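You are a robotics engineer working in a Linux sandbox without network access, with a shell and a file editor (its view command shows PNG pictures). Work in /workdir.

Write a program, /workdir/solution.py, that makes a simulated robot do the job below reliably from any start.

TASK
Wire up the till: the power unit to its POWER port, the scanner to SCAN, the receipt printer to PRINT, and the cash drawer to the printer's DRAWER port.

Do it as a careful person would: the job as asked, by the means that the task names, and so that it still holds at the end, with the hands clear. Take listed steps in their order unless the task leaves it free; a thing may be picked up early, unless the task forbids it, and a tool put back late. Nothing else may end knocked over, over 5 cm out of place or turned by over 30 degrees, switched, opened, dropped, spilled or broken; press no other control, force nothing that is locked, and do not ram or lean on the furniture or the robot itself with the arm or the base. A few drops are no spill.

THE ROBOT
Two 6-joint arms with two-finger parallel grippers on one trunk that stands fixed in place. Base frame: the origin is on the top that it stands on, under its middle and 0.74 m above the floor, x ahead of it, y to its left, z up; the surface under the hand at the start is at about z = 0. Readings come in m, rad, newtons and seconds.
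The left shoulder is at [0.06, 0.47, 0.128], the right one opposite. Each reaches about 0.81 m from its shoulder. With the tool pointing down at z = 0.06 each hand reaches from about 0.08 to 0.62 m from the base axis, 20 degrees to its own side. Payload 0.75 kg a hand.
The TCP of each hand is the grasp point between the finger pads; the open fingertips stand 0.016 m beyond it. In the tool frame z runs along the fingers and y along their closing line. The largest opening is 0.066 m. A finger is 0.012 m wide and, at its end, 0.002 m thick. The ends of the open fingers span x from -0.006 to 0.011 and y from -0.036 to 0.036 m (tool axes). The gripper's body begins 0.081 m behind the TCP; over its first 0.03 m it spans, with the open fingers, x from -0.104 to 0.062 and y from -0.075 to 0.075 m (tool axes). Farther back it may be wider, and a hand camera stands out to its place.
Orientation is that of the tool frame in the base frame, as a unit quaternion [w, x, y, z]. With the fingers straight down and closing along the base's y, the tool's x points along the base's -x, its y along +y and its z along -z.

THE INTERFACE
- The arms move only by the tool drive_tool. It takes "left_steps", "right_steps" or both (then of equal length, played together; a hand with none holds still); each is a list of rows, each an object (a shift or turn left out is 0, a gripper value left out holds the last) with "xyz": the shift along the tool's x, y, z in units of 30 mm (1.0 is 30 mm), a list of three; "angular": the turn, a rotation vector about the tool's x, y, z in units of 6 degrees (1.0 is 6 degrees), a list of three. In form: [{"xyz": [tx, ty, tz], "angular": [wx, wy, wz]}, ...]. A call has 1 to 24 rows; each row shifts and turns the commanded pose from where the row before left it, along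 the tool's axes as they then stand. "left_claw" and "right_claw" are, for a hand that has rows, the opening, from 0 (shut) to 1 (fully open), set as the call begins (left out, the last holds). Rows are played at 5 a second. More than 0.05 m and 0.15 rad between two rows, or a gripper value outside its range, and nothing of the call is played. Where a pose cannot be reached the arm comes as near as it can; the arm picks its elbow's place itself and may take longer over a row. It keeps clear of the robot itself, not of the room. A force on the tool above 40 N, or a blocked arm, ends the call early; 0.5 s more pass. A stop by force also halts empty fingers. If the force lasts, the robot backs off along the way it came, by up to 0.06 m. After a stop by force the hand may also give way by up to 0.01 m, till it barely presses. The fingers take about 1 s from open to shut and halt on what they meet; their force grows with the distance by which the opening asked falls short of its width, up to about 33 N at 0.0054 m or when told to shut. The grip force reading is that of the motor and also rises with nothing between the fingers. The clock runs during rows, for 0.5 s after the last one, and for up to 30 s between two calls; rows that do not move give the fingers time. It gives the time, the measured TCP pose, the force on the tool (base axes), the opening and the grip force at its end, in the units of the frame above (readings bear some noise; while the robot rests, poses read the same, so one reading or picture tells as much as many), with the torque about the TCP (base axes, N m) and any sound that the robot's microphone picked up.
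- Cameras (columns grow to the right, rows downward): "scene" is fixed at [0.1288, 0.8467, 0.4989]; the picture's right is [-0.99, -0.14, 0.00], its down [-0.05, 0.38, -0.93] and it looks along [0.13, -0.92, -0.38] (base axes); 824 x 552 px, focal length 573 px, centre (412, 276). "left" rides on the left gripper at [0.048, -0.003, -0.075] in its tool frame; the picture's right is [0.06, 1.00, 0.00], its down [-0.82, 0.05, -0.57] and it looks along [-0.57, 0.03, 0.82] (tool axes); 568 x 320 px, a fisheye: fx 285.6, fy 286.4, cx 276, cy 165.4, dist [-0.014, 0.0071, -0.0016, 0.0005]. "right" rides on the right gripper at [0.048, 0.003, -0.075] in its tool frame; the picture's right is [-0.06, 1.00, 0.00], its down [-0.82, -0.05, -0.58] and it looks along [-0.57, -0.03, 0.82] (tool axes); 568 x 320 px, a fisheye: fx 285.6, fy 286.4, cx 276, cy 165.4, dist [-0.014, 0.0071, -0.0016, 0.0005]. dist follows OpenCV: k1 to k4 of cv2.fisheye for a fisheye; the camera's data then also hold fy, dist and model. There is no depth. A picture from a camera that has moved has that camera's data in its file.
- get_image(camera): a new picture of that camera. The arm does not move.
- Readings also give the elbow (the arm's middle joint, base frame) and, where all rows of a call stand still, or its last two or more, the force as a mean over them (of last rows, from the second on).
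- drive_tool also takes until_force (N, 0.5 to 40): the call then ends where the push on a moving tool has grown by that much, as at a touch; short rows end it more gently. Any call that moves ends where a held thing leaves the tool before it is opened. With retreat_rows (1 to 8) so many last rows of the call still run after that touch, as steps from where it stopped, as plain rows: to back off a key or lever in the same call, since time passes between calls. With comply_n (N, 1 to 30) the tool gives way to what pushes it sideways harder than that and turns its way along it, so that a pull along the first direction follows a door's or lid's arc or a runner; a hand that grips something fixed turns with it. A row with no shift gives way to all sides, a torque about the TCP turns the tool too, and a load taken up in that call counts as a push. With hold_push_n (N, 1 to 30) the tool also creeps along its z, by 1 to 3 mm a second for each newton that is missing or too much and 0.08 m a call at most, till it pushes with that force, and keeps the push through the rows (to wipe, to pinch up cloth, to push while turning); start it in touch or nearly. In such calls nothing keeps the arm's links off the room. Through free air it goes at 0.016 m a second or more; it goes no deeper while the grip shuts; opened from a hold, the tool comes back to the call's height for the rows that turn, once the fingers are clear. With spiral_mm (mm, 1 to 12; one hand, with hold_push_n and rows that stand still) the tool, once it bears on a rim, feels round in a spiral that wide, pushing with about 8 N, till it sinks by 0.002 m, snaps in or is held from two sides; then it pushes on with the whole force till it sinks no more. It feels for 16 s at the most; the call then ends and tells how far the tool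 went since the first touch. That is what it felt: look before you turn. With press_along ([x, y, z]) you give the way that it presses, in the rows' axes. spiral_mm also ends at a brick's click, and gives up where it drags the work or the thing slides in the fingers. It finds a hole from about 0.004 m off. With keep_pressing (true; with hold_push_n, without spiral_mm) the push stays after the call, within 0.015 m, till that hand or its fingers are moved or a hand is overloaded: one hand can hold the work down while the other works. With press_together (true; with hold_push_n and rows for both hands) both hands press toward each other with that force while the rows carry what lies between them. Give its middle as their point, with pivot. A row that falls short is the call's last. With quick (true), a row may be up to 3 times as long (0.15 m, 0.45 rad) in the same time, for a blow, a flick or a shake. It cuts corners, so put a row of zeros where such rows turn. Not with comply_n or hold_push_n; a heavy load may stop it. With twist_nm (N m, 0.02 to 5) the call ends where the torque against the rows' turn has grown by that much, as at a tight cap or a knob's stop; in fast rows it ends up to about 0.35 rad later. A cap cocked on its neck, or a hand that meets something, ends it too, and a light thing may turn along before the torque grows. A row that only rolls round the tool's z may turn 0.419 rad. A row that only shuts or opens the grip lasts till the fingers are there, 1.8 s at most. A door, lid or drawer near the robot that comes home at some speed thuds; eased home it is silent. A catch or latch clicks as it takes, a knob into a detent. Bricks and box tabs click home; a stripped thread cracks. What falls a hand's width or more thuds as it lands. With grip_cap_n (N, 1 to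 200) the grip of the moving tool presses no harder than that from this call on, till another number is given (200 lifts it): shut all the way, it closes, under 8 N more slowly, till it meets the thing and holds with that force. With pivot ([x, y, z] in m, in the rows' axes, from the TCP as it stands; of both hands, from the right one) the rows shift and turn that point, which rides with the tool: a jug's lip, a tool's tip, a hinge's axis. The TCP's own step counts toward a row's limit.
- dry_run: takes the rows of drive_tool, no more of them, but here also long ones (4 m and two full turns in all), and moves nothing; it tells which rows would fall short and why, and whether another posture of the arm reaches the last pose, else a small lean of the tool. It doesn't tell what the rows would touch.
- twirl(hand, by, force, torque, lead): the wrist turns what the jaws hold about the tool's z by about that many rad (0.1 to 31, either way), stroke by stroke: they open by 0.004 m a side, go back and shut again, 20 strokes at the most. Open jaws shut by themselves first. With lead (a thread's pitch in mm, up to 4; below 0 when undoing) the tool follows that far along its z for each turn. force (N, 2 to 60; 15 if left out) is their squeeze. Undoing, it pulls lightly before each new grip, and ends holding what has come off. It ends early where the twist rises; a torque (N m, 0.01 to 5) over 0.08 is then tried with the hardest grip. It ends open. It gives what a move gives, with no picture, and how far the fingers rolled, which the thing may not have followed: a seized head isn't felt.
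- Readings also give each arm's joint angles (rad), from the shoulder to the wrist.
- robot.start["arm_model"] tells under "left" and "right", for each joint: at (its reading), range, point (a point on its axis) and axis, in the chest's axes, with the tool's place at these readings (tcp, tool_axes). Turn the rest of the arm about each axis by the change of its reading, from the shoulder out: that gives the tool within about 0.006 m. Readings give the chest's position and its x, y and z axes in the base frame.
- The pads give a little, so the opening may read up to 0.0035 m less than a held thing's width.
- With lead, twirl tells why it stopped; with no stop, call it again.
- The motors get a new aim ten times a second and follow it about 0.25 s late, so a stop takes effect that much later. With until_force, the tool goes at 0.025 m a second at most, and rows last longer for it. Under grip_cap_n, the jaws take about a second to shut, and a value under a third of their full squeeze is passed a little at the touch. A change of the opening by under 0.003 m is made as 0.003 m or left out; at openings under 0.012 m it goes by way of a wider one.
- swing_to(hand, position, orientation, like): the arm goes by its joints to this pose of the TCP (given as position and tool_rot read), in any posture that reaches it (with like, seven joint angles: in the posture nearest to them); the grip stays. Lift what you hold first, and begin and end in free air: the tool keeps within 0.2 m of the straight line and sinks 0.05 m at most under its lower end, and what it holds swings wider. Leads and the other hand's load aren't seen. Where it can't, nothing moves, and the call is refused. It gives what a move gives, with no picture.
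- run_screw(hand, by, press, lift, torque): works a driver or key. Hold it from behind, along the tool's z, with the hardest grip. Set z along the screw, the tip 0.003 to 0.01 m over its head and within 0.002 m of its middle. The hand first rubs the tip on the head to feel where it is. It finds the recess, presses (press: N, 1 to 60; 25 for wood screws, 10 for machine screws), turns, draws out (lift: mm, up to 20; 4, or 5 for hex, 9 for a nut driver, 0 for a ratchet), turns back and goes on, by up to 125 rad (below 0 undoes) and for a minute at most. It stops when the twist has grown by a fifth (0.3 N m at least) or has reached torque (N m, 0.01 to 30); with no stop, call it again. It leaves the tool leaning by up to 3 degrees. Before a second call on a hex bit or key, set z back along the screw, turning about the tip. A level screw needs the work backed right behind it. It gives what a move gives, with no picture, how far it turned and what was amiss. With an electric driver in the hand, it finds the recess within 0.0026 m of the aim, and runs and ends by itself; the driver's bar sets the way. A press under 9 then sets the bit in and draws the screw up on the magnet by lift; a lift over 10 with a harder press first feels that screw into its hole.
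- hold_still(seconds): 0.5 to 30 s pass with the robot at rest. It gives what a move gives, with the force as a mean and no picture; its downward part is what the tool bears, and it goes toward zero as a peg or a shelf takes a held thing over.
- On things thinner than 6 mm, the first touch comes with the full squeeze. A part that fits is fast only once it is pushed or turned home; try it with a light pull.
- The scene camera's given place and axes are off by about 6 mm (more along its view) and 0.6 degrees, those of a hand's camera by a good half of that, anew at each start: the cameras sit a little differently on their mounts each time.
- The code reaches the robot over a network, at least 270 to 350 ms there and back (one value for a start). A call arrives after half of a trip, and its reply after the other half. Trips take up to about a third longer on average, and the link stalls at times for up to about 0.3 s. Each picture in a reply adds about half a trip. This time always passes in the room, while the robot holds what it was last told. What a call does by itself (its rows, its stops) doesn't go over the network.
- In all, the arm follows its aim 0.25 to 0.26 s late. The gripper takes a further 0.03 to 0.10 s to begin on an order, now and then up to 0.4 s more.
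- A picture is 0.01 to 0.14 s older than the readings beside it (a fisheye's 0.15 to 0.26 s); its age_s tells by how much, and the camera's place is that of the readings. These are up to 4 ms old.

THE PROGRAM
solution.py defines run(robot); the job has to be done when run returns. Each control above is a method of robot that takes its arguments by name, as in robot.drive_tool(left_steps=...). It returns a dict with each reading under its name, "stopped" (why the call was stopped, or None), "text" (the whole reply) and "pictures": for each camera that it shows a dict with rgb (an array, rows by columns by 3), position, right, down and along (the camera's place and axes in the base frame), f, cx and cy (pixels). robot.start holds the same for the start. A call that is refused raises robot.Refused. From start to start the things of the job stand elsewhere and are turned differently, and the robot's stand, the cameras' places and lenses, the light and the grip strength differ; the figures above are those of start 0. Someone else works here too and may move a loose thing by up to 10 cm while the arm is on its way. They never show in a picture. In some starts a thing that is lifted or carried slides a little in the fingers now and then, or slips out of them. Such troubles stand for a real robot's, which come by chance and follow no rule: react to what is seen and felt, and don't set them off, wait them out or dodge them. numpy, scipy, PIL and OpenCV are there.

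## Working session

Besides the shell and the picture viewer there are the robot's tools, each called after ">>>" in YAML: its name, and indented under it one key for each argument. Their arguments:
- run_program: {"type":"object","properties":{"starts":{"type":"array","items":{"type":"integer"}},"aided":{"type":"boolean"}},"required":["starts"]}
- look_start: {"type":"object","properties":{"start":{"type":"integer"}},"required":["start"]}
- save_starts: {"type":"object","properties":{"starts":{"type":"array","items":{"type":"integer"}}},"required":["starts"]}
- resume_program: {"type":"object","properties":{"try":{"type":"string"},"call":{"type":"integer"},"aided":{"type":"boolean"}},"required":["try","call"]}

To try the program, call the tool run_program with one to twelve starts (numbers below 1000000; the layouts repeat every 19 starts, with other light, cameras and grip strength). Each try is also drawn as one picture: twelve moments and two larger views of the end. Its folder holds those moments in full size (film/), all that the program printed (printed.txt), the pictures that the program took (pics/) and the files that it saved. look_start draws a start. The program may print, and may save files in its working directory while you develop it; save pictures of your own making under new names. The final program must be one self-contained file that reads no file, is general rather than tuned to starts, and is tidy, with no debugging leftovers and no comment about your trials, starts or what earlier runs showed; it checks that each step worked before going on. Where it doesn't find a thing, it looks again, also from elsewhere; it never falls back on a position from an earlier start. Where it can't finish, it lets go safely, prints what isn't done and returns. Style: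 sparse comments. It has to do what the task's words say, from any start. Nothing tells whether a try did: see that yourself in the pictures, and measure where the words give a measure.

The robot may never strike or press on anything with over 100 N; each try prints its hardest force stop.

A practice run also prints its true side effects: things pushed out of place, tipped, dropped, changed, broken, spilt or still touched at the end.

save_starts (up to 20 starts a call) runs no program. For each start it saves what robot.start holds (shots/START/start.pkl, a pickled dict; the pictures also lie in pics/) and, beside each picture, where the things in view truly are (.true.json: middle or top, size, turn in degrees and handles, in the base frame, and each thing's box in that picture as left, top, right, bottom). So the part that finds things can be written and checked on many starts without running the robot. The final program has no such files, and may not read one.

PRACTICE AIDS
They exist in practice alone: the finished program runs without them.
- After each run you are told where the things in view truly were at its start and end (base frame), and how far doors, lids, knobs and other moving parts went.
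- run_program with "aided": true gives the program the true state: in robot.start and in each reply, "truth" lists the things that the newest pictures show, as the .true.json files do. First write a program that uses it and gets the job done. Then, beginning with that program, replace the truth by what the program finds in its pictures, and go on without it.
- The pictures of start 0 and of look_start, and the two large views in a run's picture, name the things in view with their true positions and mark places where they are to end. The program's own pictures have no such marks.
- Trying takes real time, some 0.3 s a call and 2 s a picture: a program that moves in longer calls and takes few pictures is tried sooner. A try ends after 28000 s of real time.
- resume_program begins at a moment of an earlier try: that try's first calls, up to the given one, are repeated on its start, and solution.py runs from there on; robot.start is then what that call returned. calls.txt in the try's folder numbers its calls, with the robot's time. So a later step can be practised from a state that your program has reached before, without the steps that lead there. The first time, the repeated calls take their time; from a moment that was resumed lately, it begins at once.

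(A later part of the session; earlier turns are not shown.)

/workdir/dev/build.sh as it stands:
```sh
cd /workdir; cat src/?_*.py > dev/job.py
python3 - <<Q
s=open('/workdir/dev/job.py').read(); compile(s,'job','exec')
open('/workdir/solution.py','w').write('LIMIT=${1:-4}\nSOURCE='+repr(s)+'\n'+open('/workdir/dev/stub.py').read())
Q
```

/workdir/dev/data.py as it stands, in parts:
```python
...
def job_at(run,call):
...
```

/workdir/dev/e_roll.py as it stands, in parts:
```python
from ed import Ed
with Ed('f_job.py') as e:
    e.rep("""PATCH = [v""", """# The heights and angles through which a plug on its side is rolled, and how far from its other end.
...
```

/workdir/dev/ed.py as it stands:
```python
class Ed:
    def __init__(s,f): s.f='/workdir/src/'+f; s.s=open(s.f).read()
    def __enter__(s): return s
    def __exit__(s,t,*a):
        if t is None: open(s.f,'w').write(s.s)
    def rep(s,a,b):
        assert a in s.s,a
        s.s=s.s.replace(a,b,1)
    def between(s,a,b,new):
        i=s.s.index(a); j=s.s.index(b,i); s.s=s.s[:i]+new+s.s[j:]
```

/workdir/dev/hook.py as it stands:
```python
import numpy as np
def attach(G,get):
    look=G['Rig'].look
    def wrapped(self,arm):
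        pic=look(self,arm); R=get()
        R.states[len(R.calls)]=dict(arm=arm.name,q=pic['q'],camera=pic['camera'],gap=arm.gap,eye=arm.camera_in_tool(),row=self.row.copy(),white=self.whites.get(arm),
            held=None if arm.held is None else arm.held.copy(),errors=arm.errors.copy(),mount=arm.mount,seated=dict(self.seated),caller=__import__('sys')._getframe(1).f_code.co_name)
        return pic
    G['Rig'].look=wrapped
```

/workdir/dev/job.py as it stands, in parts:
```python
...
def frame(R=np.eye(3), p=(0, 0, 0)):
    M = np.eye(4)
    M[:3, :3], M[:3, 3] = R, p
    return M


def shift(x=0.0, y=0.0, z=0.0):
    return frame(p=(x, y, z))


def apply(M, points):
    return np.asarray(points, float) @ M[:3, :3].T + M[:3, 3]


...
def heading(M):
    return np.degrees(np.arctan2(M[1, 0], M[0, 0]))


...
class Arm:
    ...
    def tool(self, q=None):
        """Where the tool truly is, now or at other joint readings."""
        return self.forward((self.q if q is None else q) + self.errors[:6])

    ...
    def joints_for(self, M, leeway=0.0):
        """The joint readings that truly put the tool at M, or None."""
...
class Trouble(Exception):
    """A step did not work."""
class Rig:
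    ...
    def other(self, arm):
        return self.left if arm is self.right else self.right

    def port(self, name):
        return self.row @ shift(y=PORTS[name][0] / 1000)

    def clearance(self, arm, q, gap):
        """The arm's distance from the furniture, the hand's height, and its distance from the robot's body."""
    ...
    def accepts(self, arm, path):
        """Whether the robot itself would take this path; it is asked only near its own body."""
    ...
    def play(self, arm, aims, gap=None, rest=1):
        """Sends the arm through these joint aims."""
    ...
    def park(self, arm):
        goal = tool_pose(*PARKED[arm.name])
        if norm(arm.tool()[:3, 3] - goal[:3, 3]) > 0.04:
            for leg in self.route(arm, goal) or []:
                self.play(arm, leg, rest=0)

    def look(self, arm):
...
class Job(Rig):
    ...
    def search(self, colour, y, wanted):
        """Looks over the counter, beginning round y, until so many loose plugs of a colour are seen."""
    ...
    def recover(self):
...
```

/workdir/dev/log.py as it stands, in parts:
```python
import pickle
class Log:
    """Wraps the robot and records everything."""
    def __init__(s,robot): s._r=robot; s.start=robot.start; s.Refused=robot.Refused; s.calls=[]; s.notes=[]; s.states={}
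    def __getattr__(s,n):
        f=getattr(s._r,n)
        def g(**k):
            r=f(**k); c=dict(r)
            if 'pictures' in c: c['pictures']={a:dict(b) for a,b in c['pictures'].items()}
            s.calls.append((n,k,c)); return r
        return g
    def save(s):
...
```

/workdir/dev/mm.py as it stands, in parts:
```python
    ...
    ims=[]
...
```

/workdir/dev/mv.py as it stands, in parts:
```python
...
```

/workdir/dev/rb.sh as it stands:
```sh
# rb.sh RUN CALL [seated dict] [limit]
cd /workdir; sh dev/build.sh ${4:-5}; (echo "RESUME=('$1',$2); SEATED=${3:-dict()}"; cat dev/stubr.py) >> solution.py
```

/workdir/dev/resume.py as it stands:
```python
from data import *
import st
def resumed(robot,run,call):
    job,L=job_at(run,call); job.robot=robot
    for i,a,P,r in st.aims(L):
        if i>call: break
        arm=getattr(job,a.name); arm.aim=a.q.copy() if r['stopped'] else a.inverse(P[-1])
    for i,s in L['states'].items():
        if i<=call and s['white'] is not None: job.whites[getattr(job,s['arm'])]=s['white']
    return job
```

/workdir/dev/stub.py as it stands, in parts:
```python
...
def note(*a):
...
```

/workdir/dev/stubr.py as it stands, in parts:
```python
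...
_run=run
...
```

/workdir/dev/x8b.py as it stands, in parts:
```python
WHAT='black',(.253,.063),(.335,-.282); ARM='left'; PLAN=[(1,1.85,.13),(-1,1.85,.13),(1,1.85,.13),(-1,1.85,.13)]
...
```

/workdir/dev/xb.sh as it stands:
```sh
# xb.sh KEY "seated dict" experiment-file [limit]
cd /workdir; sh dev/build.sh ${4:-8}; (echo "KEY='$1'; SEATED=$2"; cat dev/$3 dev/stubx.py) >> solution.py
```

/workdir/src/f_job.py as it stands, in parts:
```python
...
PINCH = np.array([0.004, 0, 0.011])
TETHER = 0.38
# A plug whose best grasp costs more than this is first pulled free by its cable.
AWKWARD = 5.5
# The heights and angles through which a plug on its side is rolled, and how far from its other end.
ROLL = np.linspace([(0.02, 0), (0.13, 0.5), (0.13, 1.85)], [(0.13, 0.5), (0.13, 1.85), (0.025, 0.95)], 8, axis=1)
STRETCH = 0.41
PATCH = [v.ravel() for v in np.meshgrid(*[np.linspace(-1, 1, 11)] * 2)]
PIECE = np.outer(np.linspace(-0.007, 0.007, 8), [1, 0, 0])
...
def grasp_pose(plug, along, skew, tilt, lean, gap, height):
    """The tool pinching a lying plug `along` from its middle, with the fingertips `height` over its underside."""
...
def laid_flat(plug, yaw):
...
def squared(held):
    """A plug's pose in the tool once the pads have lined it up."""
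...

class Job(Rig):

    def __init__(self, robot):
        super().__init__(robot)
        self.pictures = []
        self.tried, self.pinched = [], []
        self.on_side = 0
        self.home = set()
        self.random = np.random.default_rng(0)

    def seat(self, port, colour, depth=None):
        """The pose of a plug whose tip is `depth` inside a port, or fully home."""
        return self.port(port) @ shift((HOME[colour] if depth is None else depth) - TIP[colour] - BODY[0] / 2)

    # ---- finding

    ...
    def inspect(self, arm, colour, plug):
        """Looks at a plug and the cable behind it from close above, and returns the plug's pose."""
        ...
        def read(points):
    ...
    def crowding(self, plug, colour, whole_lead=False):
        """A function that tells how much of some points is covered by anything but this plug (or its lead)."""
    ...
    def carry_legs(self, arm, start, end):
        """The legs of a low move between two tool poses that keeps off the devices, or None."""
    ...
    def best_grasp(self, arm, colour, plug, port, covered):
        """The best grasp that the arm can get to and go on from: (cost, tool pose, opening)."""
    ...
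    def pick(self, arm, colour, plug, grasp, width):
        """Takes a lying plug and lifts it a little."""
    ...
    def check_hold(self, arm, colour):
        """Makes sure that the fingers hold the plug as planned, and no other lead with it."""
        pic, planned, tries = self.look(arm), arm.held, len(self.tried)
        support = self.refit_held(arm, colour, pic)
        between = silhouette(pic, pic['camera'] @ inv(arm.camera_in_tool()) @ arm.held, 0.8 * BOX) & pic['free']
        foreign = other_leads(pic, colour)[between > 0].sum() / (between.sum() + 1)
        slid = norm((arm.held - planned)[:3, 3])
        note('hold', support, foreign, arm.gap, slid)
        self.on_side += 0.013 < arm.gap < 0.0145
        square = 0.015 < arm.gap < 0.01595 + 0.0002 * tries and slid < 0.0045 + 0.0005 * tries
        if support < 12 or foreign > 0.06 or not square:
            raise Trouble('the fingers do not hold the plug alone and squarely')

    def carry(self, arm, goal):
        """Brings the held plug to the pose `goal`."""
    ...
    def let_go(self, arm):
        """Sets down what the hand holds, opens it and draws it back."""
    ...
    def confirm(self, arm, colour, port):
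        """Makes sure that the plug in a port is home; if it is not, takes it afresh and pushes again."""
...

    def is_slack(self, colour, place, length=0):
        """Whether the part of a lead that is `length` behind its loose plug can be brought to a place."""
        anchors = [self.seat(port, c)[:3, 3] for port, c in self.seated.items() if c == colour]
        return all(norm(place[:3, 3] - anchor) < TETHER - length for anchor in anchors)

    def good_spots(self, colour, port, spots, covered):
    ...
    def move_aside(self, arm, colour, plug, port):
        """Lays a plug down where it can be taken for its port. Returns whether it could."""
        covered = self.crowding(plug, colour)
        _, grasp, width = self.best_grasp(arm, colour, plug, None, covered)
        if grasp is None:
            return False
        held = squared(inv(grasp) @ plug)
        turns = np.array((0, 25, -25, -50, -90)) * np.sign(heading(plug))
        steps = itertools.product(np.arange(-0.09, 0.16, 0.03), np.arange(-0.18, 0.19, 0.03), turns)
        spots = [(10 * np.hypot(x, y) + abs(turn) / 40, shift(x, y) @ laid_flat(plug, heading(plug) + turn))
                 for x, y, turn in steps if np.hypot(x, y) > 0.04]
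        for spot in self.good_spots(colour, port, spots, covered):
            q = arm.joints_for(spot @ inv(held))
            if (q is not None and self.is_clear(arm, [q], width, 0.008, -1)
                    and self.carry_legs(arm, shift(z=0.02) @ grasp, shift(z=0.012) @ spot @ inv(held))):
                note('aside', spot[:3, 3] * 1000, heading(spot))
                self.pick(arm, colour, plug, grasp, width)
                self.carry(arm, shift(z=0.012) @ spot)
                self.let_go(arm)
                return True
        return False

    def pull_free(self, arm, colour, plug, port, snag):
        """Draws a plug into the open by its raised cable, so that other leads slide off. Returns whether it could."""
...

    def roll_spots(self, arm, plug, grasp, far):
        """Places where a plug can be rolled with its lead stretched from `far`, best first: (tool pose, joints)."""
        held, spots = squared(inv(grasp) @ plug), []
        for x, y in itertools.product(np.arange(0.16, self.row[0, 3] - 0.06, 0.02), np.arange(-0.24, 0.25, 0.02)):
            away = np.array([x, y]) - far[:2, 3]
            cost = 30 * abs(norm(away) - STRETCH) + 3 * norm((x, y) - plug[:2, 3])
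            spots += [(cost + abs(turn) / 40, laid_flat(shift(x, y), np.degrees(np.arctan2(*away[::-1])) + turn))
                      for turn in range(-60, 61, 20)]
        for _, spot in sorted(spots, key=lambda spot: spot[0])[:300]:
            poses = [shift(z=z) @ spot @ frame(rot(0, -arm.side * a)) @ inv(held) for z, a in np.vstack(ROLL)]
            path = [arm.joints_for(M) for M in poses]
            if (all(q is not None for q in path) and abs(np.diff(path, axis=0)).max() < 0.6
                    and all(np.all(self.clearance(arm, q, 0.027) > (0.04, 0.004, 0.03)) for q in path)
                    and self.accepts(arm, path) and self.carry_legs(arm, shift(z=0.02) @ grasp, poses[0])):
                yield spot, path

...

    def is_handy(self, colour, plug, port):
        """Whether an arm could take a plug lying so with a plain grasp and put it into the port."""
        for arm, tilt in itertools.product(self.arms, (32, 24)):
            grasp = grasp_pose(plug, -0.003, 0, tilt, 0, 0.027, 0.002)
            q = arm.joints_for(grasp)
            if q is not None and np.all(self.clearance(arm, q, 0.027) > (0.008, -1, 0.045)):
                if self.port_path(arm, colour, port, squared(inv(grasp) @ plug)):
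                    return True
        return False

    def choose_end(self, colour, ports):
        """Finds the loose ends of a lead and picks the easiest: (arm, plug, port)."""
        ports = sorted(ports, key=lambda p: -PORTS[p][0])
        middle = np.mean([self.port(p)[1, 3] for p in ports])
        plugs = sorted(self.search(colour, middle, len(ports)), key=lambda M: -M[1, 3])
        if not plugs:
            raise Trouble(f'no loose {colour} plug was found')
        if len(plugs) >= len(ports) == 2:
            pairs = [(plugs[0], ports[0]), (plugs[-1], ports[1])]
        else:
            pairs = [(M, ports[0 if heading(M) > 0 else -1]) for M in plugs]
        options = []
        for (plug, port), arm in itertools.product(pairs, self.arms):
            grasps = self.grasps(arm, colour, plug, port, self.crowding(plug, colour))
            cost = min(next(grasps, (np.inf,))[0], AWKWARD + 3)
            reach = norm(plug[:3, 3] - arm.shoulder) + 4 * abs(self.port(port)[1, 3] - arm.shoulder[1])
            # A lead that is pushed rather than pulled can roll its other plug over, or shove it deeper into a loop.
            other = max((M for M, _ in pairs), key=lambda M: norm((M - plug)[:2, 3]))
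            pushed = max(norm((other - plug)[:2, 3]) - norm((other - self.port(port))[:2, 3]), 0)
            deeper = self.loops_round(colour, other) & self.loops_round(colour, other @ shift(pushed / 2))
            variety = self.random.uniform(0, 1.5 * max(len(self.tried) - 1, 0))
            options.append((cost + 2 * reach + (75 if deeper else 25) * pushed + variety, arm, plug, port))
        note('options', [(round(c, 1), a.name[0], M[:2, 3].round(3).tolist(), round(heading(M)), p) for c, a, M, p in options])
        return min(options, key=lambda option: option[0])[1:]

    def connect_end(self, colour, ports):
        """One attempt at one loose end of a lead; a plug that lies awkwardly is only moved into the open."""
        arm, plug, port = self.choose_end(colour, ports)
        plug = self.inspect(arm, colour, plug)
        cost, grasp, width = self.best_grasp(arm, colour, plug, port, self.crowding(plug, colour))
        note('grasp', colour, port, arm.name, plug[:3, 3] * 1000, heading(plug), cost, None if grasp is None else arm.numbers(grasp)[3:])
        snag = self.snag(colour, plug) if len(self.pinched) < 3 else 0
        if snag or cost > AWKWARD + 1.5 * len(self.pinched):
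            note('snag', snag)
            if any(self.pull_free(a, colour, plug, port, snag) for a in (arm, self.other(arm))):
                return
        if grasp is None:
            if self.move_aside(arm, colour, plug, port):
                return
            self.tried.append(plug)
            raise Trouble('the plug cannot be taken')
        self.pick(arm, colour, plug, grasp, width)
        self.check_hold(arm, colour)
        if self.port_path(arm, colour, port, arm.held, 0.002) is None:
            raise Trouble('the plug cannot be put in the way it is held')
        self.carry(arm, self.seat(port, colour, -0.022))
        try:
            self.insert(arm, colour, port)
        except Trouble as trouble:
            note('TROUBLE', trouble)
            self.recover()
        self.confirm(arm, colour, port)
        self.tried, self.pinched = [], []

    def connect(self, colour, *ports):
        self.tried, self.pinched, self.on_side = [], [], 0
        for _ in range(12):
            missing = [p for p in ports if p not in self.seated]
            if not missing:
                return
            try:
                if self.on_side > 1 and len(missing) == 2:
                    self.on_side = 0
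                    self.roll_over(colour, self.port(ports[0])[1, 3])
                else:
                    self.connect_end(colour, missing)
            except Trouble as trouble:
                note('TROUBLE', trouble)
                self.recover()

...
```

```bash
cd /workdir/dev; cat > e_roll2.py <<'EOF'
from ed import Ed
s=open('/workdir/src/f_job.py').read()
a=s.index("    def roll_spots("); b=s.index("    def is_handy(")
s=s[:a]+'''    def best_roll(self, arm, colour, plug, grasp, far):
        """The best way to roll a plug with its lead drawn out from the other end `far`: (cost, sense, joints)."""
        held, choices = squared(inv(grasp) @ plug), []
        for x, y, turn in itertools.product(np.arange(0.15, self.row[0, 3] - 0.06, 0.025),
                                            np.arange(-0.36, 0.37, 0.03), range(-105, 106, 15)):
            spot = laid_flat(shift(x, y), heading(plug) + turn)
            slack = (apply(inv(spot), far[:3, 3]) + (STRETCH, 0, 0)) * (1, 0.5, 0)
            cost = norm(slack) + 0.5 * norm((spot - plug)[:2, 3]) + abs(turn) / 900
            if self.is_slack(colour, spot):
                choices += [(cost + 0.5 * self.rolled.count(sense), sense, spot) for sense in (1, -1)]
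        for cost, sense, spot in sorted(choices, key=lambda choice: choice[0]):
            poses = (shift(z=z) @ spot @ frame(rot(0, sense * angle)) @ inv(held) for z, angle in ROLL)
            path = list(itertools.takewhile(lambda q: q is not None, map(arm.joints_for, poses)))
            if (len(path) == len(ROLL) and abs(np.diff(path, axis=0)).max() < 0.6
                    and all(np.all(self.clearance(arm, q, 0.027) > (0.035, 0.004, 0.03)) for q in path)
                    and self.carry_legs(arm, shift(z=0.02) @ grasp, arm.tool(path[0])) and self.accepts(arm, path)):
                note('roll', arm.name, cost, sense, spot[:3, 3] * 1000, heading(spot), far[:3, 3] * 1000)
                return cost, sense, path
        return np.inf, None, None

    def roll_over(self, arm, colour, plug, far):
        """Rolls a plug that lies on its side well beyond flat, since less springs back, and lays it down."""
        plain = grasp_pose(plug, -0.003, 0, 20, 0, 0.027, 0.002)
        arms = [a for a in (arm, self.other(arm)) if a.joints_for(plain) is not None]
        arm = min(arms, key=lambda a: self.best_roll(a, colour, plug, plain, far)[0], default=arm)
        plug = self.inspect(arm, colour, plug)
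        _, grasp, width = self.best_grasp(arm, colour, plug, None, self.crowding(plug, colour))
        _, sense, path = (None,) * 3 if grasp is None else self.best_roll(arm, colour, plug, grasp, far)
        if path is None:
            raise Trouble('the plug lies on its side and cannot be rolled')
        self.pick(arm, colour, plug, grasp, width)
        if is_sideways(arm):
            self.rolled.append(sense)
            self.carry(arm, arm.tool(path[0]) @ arm.held)
            self.play(arm, path[:16], rest=3)
            self.play(arm, path[16:])
            self.tried = []
        self.let_go(arm)

'''+s[b:]
open('/workdir/src/f_job.py','w').write(s)
with Ed('f_job.py') as e:
    e.rep("""# The heights and angles through which a plug on its side is rolled, and how far from its other end.
ROLL = np.linspace([(0.02, 0), (0.13, 0.5), (0.13, 1.85)], [(0.13, 0.5), (0.13, 1.85), (0.025, 0.95)], 8, axis=1)
STRETCH = 0.41
""", """# The heights and angles through which a plug on its side is rolled.
ROLL = np.vstack([np.linspace(a, b, 8) for a, b in (((0.02, 0), (0.13, 0.5)), ((0.13, 0.5), (0.13, 1.85)),
                                                    ((0.13, 1.85), (0.025, 0.95)))])
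""")
    e.rep("TETHER = 0.38\n","TETHER, STRETCH = 0.38, 0.41\n")
    e.rep("""        self.tried, self.pinched = [], []
        self.on_side = 0
""","""        self.tried, self.pinched, self.rolled = [], [], []
""")
    e.rep("""        self.on_side += 0.013 < arm.gap < 0.0145
        square = 0.015 < arm.gap < 0.01595 +""","""        square = 0.015 < arm.gap < 0.01605 +""")
    e.rep("""class Job(Rig):
""",'''def is_sideways(arm):
    """Whether the fingers hold a plug by its top and underside."""
    return 0.013 < arm.gap < 0.0145


class Job(Rig):
''')
    e.rep('''    def is_slack(self, colour, place, length=0):
        """Whether the part of a lead that is `length` behind its loose plug can be brought to a place."""
        anchors = [self.seat(port, c)[:3, 3] for port, c in self.seated.items() if c == colour]
        return all(norm(place[:3, 3] - anchor) < TETHER - length for anchor in anchors)
''','''    def anchors(self, colour):
        return [self.seat(port, colour) for port, each in self.seated.items() if each == colour]

    def is_slack(self, colour, place, length=0):
        """Whether the part of a lead that is `length` behind its loose plug can be brought to a place."""
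        return all(norm((place - anchor)[:3, 3]) < TETHER - length for anchor in self.anchors(colour))
''')
    e.rep("picks the easiest: (arm, plug, port).","picks the easiest: (arm, plug, port, the other end).")
    e.rep("other = max((M for M, _ in pairs), key=lambda M: norm((M - plug)[:2, 3]))","other = max(self.anchors(colour) or plugs, key=lambda M: norm((M - plug)[:2, 3]))")
    e.rep("pushed + variety, arm, plug, port))","pushed + variety, arm, plug, port, other))")
    e.rep("for c, a, M, p in options])","for c, a, M, p, _ in options])")
    e.rep("arm, plug, port = self.choose_end(colour, ports)","arm, plug, port, far = self.choose_end(colour, ports)")
    e.rep("""        self.pick(arm, colour, plug, grasp, width)
        self.check_hold(arm, colour)
""","""        self.pick(arm, colour, plug, grasp, width)
        if is_sideways(arm) and len(self.rolled) < 2 + len(self.pinched):
            self.let_go(arm)
            return self.roll_over(arm, colour, plug, far)
        self.check_hold(arm, colour)
""")
    e.rep("""        self.confirm(arm, colour, port)
        self.tried, self.pinched = [], []
""","""        self.confirm(arm, colour, port)
        self.tried, self.pinched, self.rolled = [], [], []
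""")
    e.rep("""        self.tried, self.pinched, self.on_side = [], [], 0
        for _ in range(12):""","""        self.tried, self.pinched, self.rolled = [], [], []
        for _ in range(18):""")
    e.rep("""                if self.on_side > 1 and len(missing) == 2:
                    self.on_side = 0
                    self.roll_over(colour, self.port(ports[0])[1, 3])
                else:
                    self.connect_end(colour, missing)""","""                self.connect_end(colour, missing)""")
EOF
PYTHONPATH=. python3 e_roll2.py && awk 'length>120' ../src/f_job.py | cut -c1-80; sh rb.sh 047_start208 146 "dict()" 20
```

```text
        note('options', [(round(c, 1), a.name[0], M[:2, 3].round(3).tolist(), ro
        note('grasp', colour, port, arm.name, plug[:3, 3] * 1000, heading(plug),
```

>>> resume_program:
  try: "047_start208"
  call: 146

```text
start 208: the program ran to its end; ended at 1712 s after 738 calls; force stops 0; side effects: none; picture: runs/054_start208/film.png
truly, at the start (base frame, m): red lead middle [0.306, 0.09, 0.004]; red plug middle [0.287, 0.311, 0.008], turned -6.0 degrees; red plug middle [0.354, -0.129, 0.008], turned -176.0 degrees; yellow lead middle [0.361, -0.259, 0.003]; yellow plug middle [0.358, -0.033, 0.008], turned 1.0 degrees; yellow plug middle [0.364, -0.485, 0.008], turned -179.0 degrees; blue lead middle [0.324, 0.097, 0.003]; blue plug middle [0.347, 0.317, 0.008], turned 0.0 degrees; blue plug middle [0.31, -0.124, 0.008], turned -171.0 degrees; black lead middle [0.321, -0.13, 0.004]; black plug middle [0.346, 0.093, 0.008], turned -6.0 degrees; black plug middle [0.295, -0.353, 0.008], turned 172.0 degrees
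truly, at the end (base frame, m): red lead middle [0.263, 0.258, 0.016]; red plug middle [0.366, 0.385, 0.032], turned -91.0 degrees; red plug middle [0.367, 0.145, 0.032], turned -90.0 degrees; yellow lead middle [0.27, -0.179, 0.009]; yellow plug middle [0.36, -0.003, 0.008], turned -47.0 degrees; yellow plug middle [0.369, -0.3, 0.032], turned -90.0 degrees; blue lead middle [0.223, 0.142, 0.016]; blue plug middle [0.367, 0.27, 0.032], turned 89.0 degrees; black lead middle [0.251, -0.055, 0.016]; black plug middle [0.366, 0.005, 0.033], turned -90.0 degrees; black plug middle [0.367, -0.102, 0.032], turned -89.0 degrees
[97] TROUBLE the fingers do not hold the plug alone and squarely
[116] TROUBLE the fingers do not hold the plug alone and squarely
[135] TROUBLE the fingers do not hold the plug alone and squarely
[154] TROUBLE the fingers do not hold the plug alone and squarely
[321] TROUBLE the fingers do not hold the plug alone and squarely
[349] TROUBLE the fingers do not hold the plug alone and squarely
[454] TROUBLE the fingers do not hold the plug alone and squarely
[474] TROUBLE the fingers do not hold the plug alone and squarely
[665] TROUBLE the plug cannot be taken
[671] TROUBLE the plug cannot be taken
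[677] TROUBLE the plug cannot be taken
[683] TROUBLE the plug cannot be taken
[689] TROUBLE the plug cannot be taken
[695] TROUBLE the plug cannot be taken
[701] TROUBLE the plug cannot be taken
[708] TROUBLE the plug cannot be taken
[716] TROUBLE the plug cannot be taken
[723] TROUBLE the plug cannot be taken
[731] TROUBLE the plug cannot be taken
[738] TROUBLE the plug cannot be taken
aborted
```

```bash
cd /workdir/dev; grep -E "roll|TROUBLE|grasp|hold |pull |aside|gap 0.01[34]" ../runs/054_start208/notes.txt | cut -c1-130
```

```text
[6] grasp blue SCANNER left [280.8 303.3   6.7] 65.81 0 [65.8 32.   0. ]
[13] gap 0.0139
[17] roll left 0.6535 1 [275.  330.    7.5] -9.193 [314.1 -95.5   7.9]
[21] roll left 0.6434 1 [275.  330.    7.5] -7.776 [314.1 -95.5   7.9]
[28] gap 0.0139
[48] grasp blue SCANNER left [277.9 333.4   6.6] -4.808 0.3074 [-4.8 32.   0. ]
[56] gap 0.0139
[60] roll left 0.6494 -1 [225.  210.    7.5] -19.81 [300.8 -15.9   7.3]
[65] roll left 0.5315 -1 [275.  210.    7.5] -5.088 [300.8 -15.9   7.3]
[72] gap 0.0139
[88] grasp blue SCANNER left [258.9 279.5   9.6] 10.63 0 [10.6 32.   0. ]
[97] hold 7 0 0.021 0
[97] TROUBLE the fingers do not hold the plug alone and squarely
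[106] grasp blue SCAN left [294.9 -27.1   6.4] -124.5 0.6708 [-124.5   24.     0. ]
[114] gap 0.0139
[116] hold 5 0 0.0139 0
[116] TROUBLE the fingers do not hold the plug alone and squarely
[125] grasp blue SCANNER left [259.4 279.6   9.4] 10.04 4.903 [-2. 32.  0.]
[135] hold 4 0 0.021 0
[135] TROUBLE the fingers do not hold the plug alone and squarely
[144] grasp blue SCAN left [295.6 -32.9   6.4] -119.3 4.84 [-119.3   32.     8. ]
[152] gap 0.0139
[154] hold 11 0 0.0139 0.006366
[154] TROUBLE the fingers do not hold the plug alone and squarely
[163] grasp blue SCANNER left [259.9 278.7   9.5] -2.831 8.219 [-14.8  32.    0. ]
[165] pull [172.4 257.8   7.5] 13.42
[190] grasp blue SCANNER left [135.5 255.9   6.1] 33.29 0.01794 [33.3 32.   0. ]
[199] hold 32 0 0.0158 0.0006434
[224] grasp blue SCAN left [285.  -24.6   6. ] -128 1.026 [-128.   28.    0.]
[231] gap 0.0139
[235] roll left 0.09975 1 [225.  -60.    7.5] -113 [371.  271.1  31.8]
[239] roll left 0.1145 1 [250.  -60.    7.5] -108.2 [371.  271.1  31.8]
[246] gap 0.0139
[262] grasp blue SCAN left [253.5 -66.8   6.7] -129.1 0 [-129.1   32.     0. ]
[269] gap 0.0139
[273] roll left 0.4831 -1 [150.  -30.    7.5] -54.12 [371.  271.1  31.8]
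[277] roll left 0.4744 -1 [150.  -30.    7.5] -55.51 [371.  271.1  31.8]
[284] gap 0.0139
[312] grasp blue SCAN left [120.3 -60.1   6.7] -105.5 0 [-105.5   32.     0. ]
[319] gap 0.0139
[321] hold 2 0 0.0139 0
[321] TROUBLE the fingers do not hold the plug alone and squarely
[340] grasp blue SCAN left [118.7 -60.3   7.1] -106.3 4.882 [-118.3   32.     0. ]
[347] gap 0.0139
[349] hold 10 0 0.0139 0.004073
[349] TROUBLE the fingers do not hold the plug alone and squarely
[368] grasp blue SCAN left [118.4 -60.5   7. ] -111.7 8.783 [-111.7   24.     0. ]
[370] pull [138.9 -14.9   7.5] -114.2
[397] grasp blue SCAN left [125.6 -12.2   7. ] -145.7 0.09092 [-145.7   32.     0. ]
[404] gap 0.0139
[409] roll left 0.6154 1 [200.  -60.    7.5] -115.7 [371.  271.1  31.8]
[414] roll right 1.242 -1 [275.  120.    7.5] 109.3 [371.  271.1  31.8]
[420] roll left 0.6158 1 [200.  -60.    7.5] -115.5 [371.  271.1  31.8]
[427] gap 0.0139
[445] grasp blue SCAN left [204.7 -66.6   6.2] -128 0.01535 [-128.   32.    0.]
[452] gap 0.0139
[454] hold 14 0 0.0139 0.001451
[454] TROUBLE the fingers do not hold the plug alone and squarely
[465] grasp blue SCAN left [203.9 -70.5   6.5] -125.5 4.558 [-125.5   32.     0. ]
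[472] gap 0.0139
[474] hold 2 0 0.0139 0
[474] TROUBLE the fingers do not hold the plug alone and squarely
[485] grasp blue SCAN left [203.7 -73.5   6.1] -124.3 8.38 [-112.3   32.     0. ]
[487] pull [233.6 -33.5   7.5] -126.8
[505] grasp blue SCAN left [229.7 -33.4   6.9] -135.1 0.6137 [-135.1   32.     0. ]
[512] gap 0.0139
[516] roll left 0.9338 -1 [150.  -30.    7.5] -60.06 [371.  271.1  31.8]
[526] roll left 0.9669 -1 [150.   30.    7.5] -63.09 [371.  271.1  31.8]
[533] gap 0.0139
[551] grasp black PRINTER right [ 318.9 -206.3    7.1] -95.75 2.264 [-83.8  32.    8. ]
[560] hold 30 0 0.016 0.001725
[589] grasp black PRINT left [242.3 239.9   5.7] 82.54 0.09518 [82.5 32.   0. ]
[598] hold 29 0 0.0158 0.0009356
[627] grasp yellow LOCK right [ 372.8 -484.8    4.7] -89.2 4.168 [-89.2  16.    8. ]
[636] hold 32 0 0.0162 0.0007499
[665] grasp yellow DRAWER right [367.5  -2.5   7.2] 43.88 inf None
[665] TROUBLE the plug cannot be taken
[671] grasp yellow DRAWER right [367.8  -2.2   6.6] 44.67 inf None
[671] TROUBLE the plug cannot be taken
[677] grasp yellow DRAWER right [367.8  -2.3   6.7] 44.15 inf None
[677] TROUBLE the plug cannot be taken
[683] grasp yellow DRAWER right [367.3  -2.7   6.7] 43.19 inf None
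[683] TROUBLE the plug cannot be taken
[689] grasp yellow DRAWER right [367.9  -2.3   6.4] 43.14 inf None
[689] TROUBLE the plug cannot be taken
[695] grasp yellow DRAWER right [368.   -2.6   6.5] 43.58 inf None
[695] TROUBLE the plug cannot be taken
[701] grasp yellow DRAWER right [367.8  -2.3   6.8] 42.65 inf None
[701] TROUBLE the plug cannot be taken
[708] grasp yellow DRAWER left [363.6  -0.6   6.5] 45.21 inf None
[708] TROUBLE the plug cannot be taken
[716] grasp yellow DRAWER right [367.8  -2.3   6.5] 43.92 inf None
[716] TROUBLE the plug cannot be taken
[723] grasp yellow DRAWER left [363.5  -1.    6.4] 45.88 inf None
[723] TROUBLE the plug cannot be taken
[731] grasp yellow DRAWER right [367.8  -2.4   6.7] 43.26 inf None
[731] TROUBLE the plug cannot be taken
[738] grasp yellow DRAWER left [363.2  -1.2   6.4] 44.76 inf None
[738] TROUBLE the plug cannot be taken
```

```bash
cd /workdir; cp dev/final_v3.py solution.py; cd dev; python3 mv.py 3 0.95 054.208:4,46,86,188,222,260,310,395,443,503,663,665; awk '{n=substr($1,2)+0} n>=660&&n<=672' ../runs/054_start208/notes.txt | cut -c1-150
```

```text
[661] options [(18.8, 'l', [0.366, -0.004], 44, 'DRAWER'), (16.1, 'r', [0.366, -0.004], 44, 'DRAWER')]
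[665] grasp yellow DRAWER right [367.5  -2.5   7.2] 43.88 inf None
[665] snag 0.16
[665] TROUBLE the plug cannot be taken
[667] options [(18.8, 'l', [0.366, -0.004], 46, 'DRAWER'), (16.1, 'r', [0.366, -0.004], 46, 'DRAWER')]
[671] grasp yellow DRAWER right [367.8  -2.2   6.6] 44.67 inf None
[671] snag 0.16
[671] TROUBLE the plug cannot be taken
```

View /workdir/view/a.jpg

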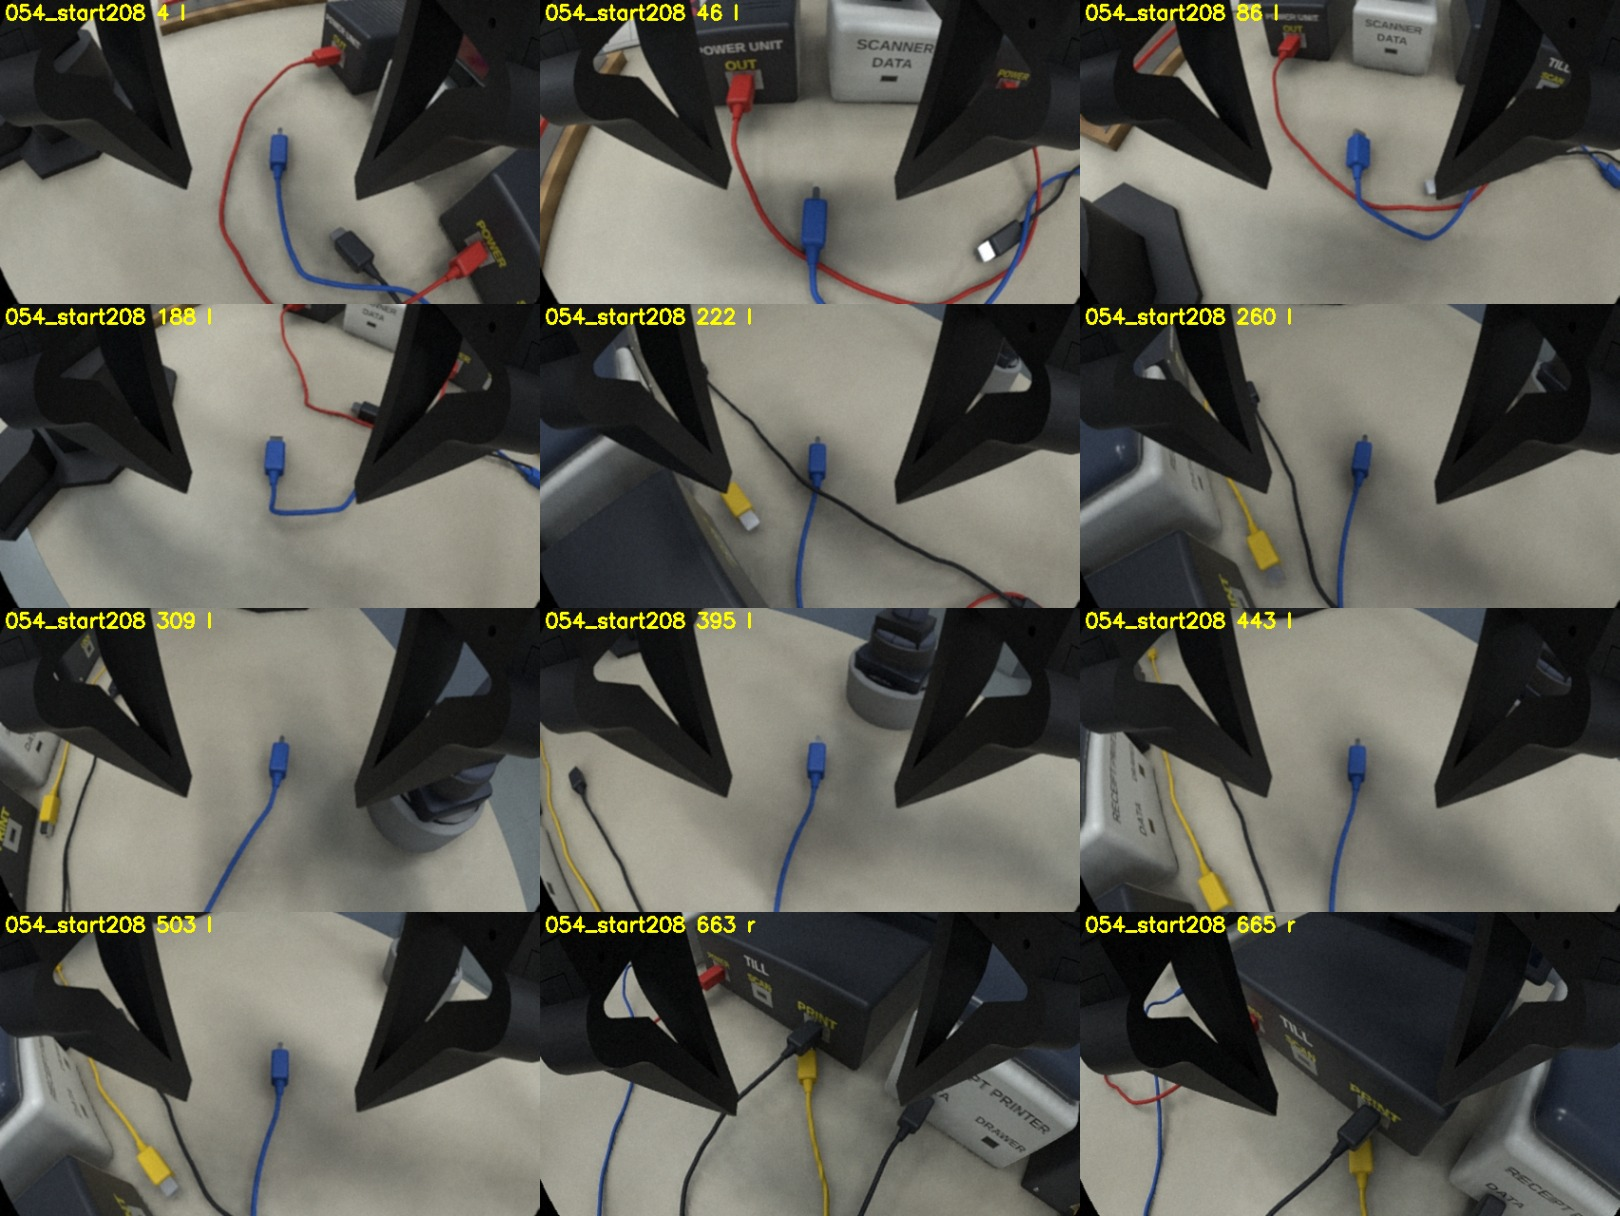

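```bash
cd /workdir/dev; head -3 ../runs/054_start208/calls.txt; sed -n '146,148p;368,371p' ../runs/054_start208/calls.txt; wc -l ../runs/054_start208/calls.txt
python3 - <<'EOF'
from data import *
job,L=job_at('047_start208',146)
import resume
old=resume.resumed(None,'047_start208',400)
pickle.dump((old.row,{a.name:(a.errors,np.zeros(3),old.whites[a]) for a in old.arms}),open('cal_208.pkl','wb'))
EOF
cat > x10.py <<'EOF'
import itertools
def scene(job): job.robot.get_image(camera='scene')
def topple(job,arm,colour,side,P,B,A,drag):
    plug=arm.tool()@arm.held; spots=[]
    for x,y,t in itertools.product(np.arange(-.15,.16,.03),np.arange(-.15,.16,.03),range(-60,61,15)):
        spot=shift(x,y)@laid_flat(plug,heading(plug)+t)
        if job.is_slack(colour,spot): spots.append((norm(apply(inv(plug),spot[:3,3])[:2]-(drag,0))+abs(t)/400,spot))
    K=[(0,.015,0,0),(-B/2,.025,P,0),(-B,.025,P,0),(-B,.025,P,A)]
    way=np.vstack([np.linspace(a,b,7) for a,b in zip(K,K[1:])])
    for cost,spot in sorted(spots,key=lambda s:s[0]):
        poses=(spot@shift(b,0,z)@frame(rot(0,side*a)@rot(1,p))@inv(arm.held) for b,z,p,a in way)
        path=list(itertools.takewhile(lambda q:q is not None,map(arm.joints_for,poses)))
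        if len(path)<len(way) or abs(np.diff(path,axis=0)).max()>0.6: continue
        if all(np.all(job.clearance(arm,q,.027)>(.03,.003,.03)) for q in path) and job.accepts(arm,path) and job.carry_legs(arm,arm.tool(arm.aim),arm.tool(path[0])):
            print('SPOT',round(cost,2),(spot[:2,3]*1000).round(),round(heading(spot)),'side',side); job.carry(arm,arm.tool(path[0])@arm.held)
            job.play(arm,path[:14]); scene(job); job.look(arm); job.play(arm,path[14:]); scene(job); job.look(arm); break
    else: print('no spot',side)
    job.let_go(arm); job.look(arm)
def experiment(job,G):
    globals().update({k:G[k] for k in 'shift laid_flat heading frame rot inv apply HULL grasp_pose norm Trouble'.split()})
    colour,near,port=WHAT; near=np.array(near)
    for plan in PLAN+[None]:
        try:
            ends=job.search(colour,near[1],1 if colour in job.seated.values() else 2)
            plug=min(ends,key=lambda M:norm(M[:2,3]-near)); arm=getattr(job,ARM)
            plug=job.inspect(arm,colour,plug); cover=job.crowding(plug,colour)
            cost,grasp,width=job.best_grasp(arm,colour,plug,port,cover)
            if grasp is None: cost,grasp,width=job.best_grasp(arm,colour,plug,None,cover)
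            job.pick(arm,colour,plug,grasp,width); job.tried=[]
            print('GRAB',(plug[:2,3]*1000).round(),round(heading(plug)),'FLAT' if arm.gap>0.015 else 'SIDE',arm.gap)
            if (.015<arm.gap<.017 and not ON) or not plan: job.let_go(arm); break
            topple(job,arm,colour,*plan); near=arm.tool()[:2,3]; job.park(arm); scene(job)
        except Trouble as t: print('trouble',t); job.recover()
EOF
(echo "ON=0; WHAT='blue',(.285,-.025),'SCAN'; ARM='left'; PLAN=[(1,.9,.03,.95,0),(-1,.9,.03,.95,0),(1,1.1,.06,1.,.04),(-1,1.1,.06,1.,.04)]"; cat x10.py) > x10b.py; sh xb.sh 208 "dict(OUT='red',POWER='red',SCANNER='blue')" x10b.py 20
```

```text
1 3.0 s drive_tool
2 5.6 s drive_tool
3 5.9 s get_image
146 268.5 s get_image
147 276.1 s drive_tool
148 276.4 s get_image
368 688.6 s get_image
369 691.3 s drive_tool
370 691.6 s get_image
371 694.6 s drive_tool
884 ../runs/054_start208/calls.txt
```

>>> resume_program:
  try: "054_start208"
  call: 370

```text
start 208: the program ran to its end; ended at 925 s after 118 calls; force stops 0; side effects: none; picture: runs/055_start208/film.png
truly, at the start (base frame, m): red lead middle [0.306, 0.09, 0.004]; red plug middle [0.287, 0.311, 0.008], turned -6.0 degrees; red plug middle [0.354, -0.129, 0.008], turned -176.0 degrees; yellow lead middle [0.361, -0.259, 0.003]; yellow plug middle [0.358, -0.033, 0.008], turned 1.0 degrees; yellow plug middle [0.364, -0.485, 0.008], turned -179.0 degrees; blue lead middle [0.324, 0.097, 0.003]; blue plug middle [0.347, 0.317, 0.008], turned 0.0 degrees; blue plug middle [0.31, -0.124, 0.008], turned -171.0 degrees; black lead middle [0.321, -0.13, 0.004]; black plug middle [0.346, 0.093, 0.008], turned -6.0 degrees; black plug middle [0.295, -0.353, 0.008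], turned 172.0 degrees
truly, at the end (base frame, m): red lead middle [0.263, 0.258, 0.015]; red plug middle [0.366, 0.386, 0.032], turned -91.0 degrees; red plug middle [0.367, 0.145, 0.032], turned -90.0 degrees; yellow lead middle [0.361, -0.259, 0.003]; yellow plug middle [0.358, -0.033, 0.008], turned 1.0 degrees; yellow plug middle [0.364, -0.485, 0.008], turned -179.0 degrees; blue lead middle [0.285, 0.152, 0.026]; blue plug middle [0.367, 0.271, 0.032], turned 89.0 degrees; blue plug middle [0.172, 0.159, 0.014], turned 16.0 degrees; black lead middle [0.248, 0.033, 0.005]; black plug middle [0.102, 0.174, 0.008], turned 85.0 degrees; black plug middle [0.314, -0.175, 0.008], turned -173.0 degrees
GRAB [285. -25.] -128 SIDE 0.0139
SPOT 0.03 [252. -24.] -129 side 1
GRAB [251.  -5.] -163 SIDE 0.0139
SPOT 0.12 [248. 113.] -163 side -1
GRAB [295. 176.] 110 SIDE 0.0147
SPOT 0.15 [177. 210.] 95 side 1
GRAB [174. 157.] 121 FLAT 0.0158
```

```bash
cd /workdir/dev; python3 sv.py 055_start208 330 630 200 420
```

```text
9
```

View /workdir/view/a.jpg

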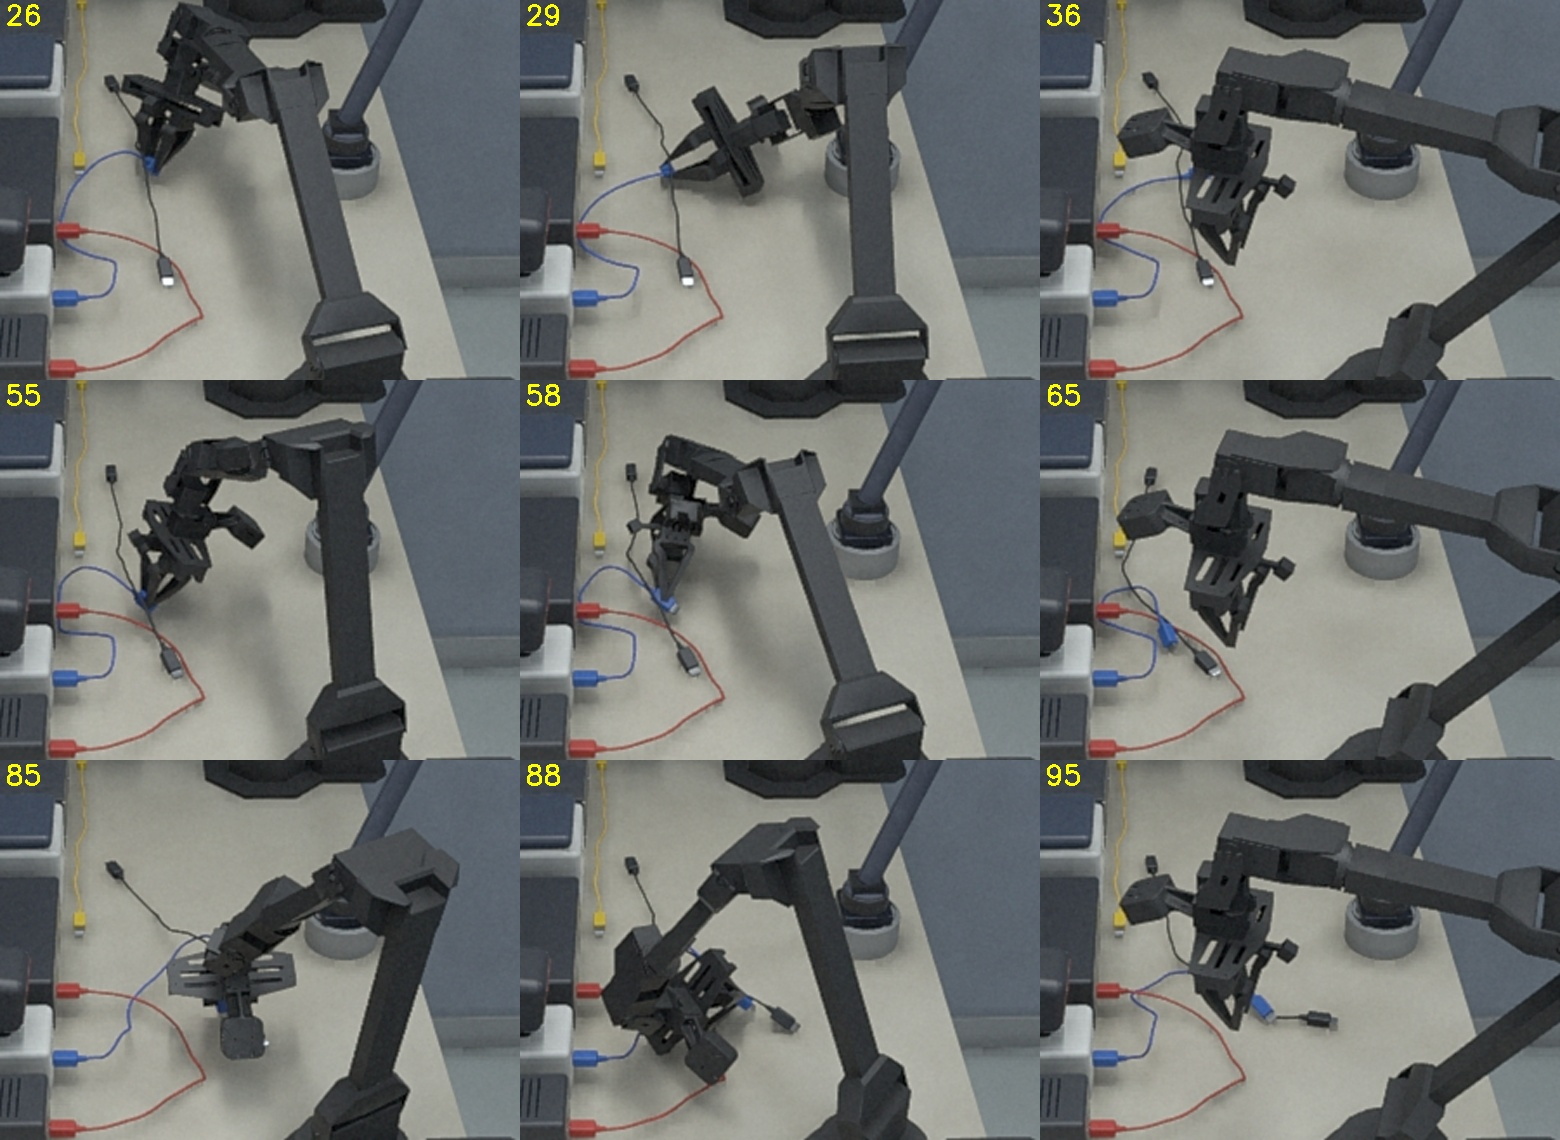

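```bash
cd /workdir/dev; cat > e_roll3.py <<'EOF'
from ed import Ed
with Ed('f_job.py') as e:
    e.rep('''    def roll_over(self, arm, colour, plug, far):
        """Rolls a plug that lies on its side well beyond flat, since less springs back, and lays it down."""
        plain = grasp_pose(plug, -0.003, 0, 20, 0, 0.027, 0.002)
        arms = [a for a in (arm, self.other(arm)) if a.joints_for(plain) is not None]
        arm = min(arms, key=lambda a: self.best_roll(a, colour, plug, plain, far)[0], default=arm)
        plug = self.inspect(arm, colour, plug)
''','''    def roll_over(self, arm, colour, plug, far):
        """Rolls a plug that lies on its side well beyond flat, since less springs back, and lays it down."""
        def effort(arm, plug, far):
            plain = grasp_pose(plug, -0.003, 0, 20, 0, 0.027, 0.002)
            return np.inf if arm.joints_for(plain) is None else self.best_roll(arm, colour, plug, plain, far)[0]

        ends = [(plug, far)] if self.anchors(colour) else [(plug, far), (far, plug)]
        arm, plug, far = min([(a, *end) for end in ends for a in (arm, self.other(arm))], key=lambda way: effort(*way))
        plug = self.inspect(arm, colour, plug)
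''')
    e.rep('''            self.play(arm, path[16:])
            self.tried = []
''','''            self.play(arm, path[16:])
            self.tried, self.toppled = [], []
''')
    e.rep('''    def anchors(self, colour):''','''    def is_toppled(self, plug):
        """Whether a plug was found to lie on its side."""
        return any(norm((M - plug)[:3, 3]) < 0.03 for M in self.toppled)

    def anchors(self, colour):''')
    e.rep('''            options.append((cost + 2 * reach + (75 if deeper else 25) * pushed + variety, arm, plug, port, other))''',
'''            cost += 2 * reach + (75 if deeper else 25) * pushed + 20 * self.is_toppled(plug)
            options.append((cost + variety, arm, plug, port, other))''')
    e.rep('''        if snag or cost > AWKWARD + 1.5 * len(self.pinched):
            note('snag', snag)
            if any(self.pull_free(a, colour, plug, port, snag) for a in (arm, self.other(arm))):
                return
''','''        for beyond in [snag] * (snag > 0) + [0] * (cost > AWKWARD + 1.5 * len(self.pinched)):
            note('snag', beyond)
            if any(self.pull_free(a, colour, plug, port, beyond) for a in (arm, self.other(arm))):
                return
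''')
    e.rep('''        if is_sideways(arm) and len(self.rolled) < 2 + len(self.pinched):
            self.let_go(arm)
            return self.roll_over(arm, colour, plug, far)
''','''        if is_sideways(arm):
            note('SIDE')
            self.toppled.append(plug)
            self.let_go(arm)
            # If the lead's other end lies flat, that one goes in first.
            if (self.anchors(colour) or self.is_toppled(far)) and len(self.rolled) < 2 + len(self.pinched):
                self.roll_over(arm, colour, plug, far)
            return
''')
    e.rep('''        self.confirm(arm, colour, port)
        self.tried, self.pinched, self.rolled = [], [], []
''','''        self.confirm(arm, colour, port)
        self.forget()
''')
    e.rep('''        self.tried, self.pinched, self.rolled = [], [], []
        for _ in range(18):''','''        self.forget()
        for _ in range(18):''')
    e.rep('''        self.tried, self.pinched, self.rolled = [], [], []
        self.home = set()
        self.random = np.random.default_rng(0)
''','''        self.home = set()
        self.random = np.random.default_rng(0)
        self.forget()

    def forget(self):
        """Clears the record of grasps, cable pinches, rolls and toppled plugs that is kept for the lead at hand."""
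        self.tried, self.pinched, self.rolled, self.toppled = [], [], [], []
''')
EOF
PYTHONPATH=. python3 e_roll3.py && grep -n "snag > 0" ../src/f_job.py; sed -i 's/\[snag\] \* (snag > 0) + \[0\] \* (cost > AWKWARD + 1.5 \* len(self.pinched))/[snag] * bool(snag) + [0] * bool(cost > AWKWARD + 1.5 * len(self.pinched))/' ../src/f_job.py; sh rb.sh 047_start208 146 "dict()" 14
```

```text
653:        for beyond in [snag] * (snag > 0) + [0] * (cost > AWKWARD + 1.5 * len(self.pinched)):
```

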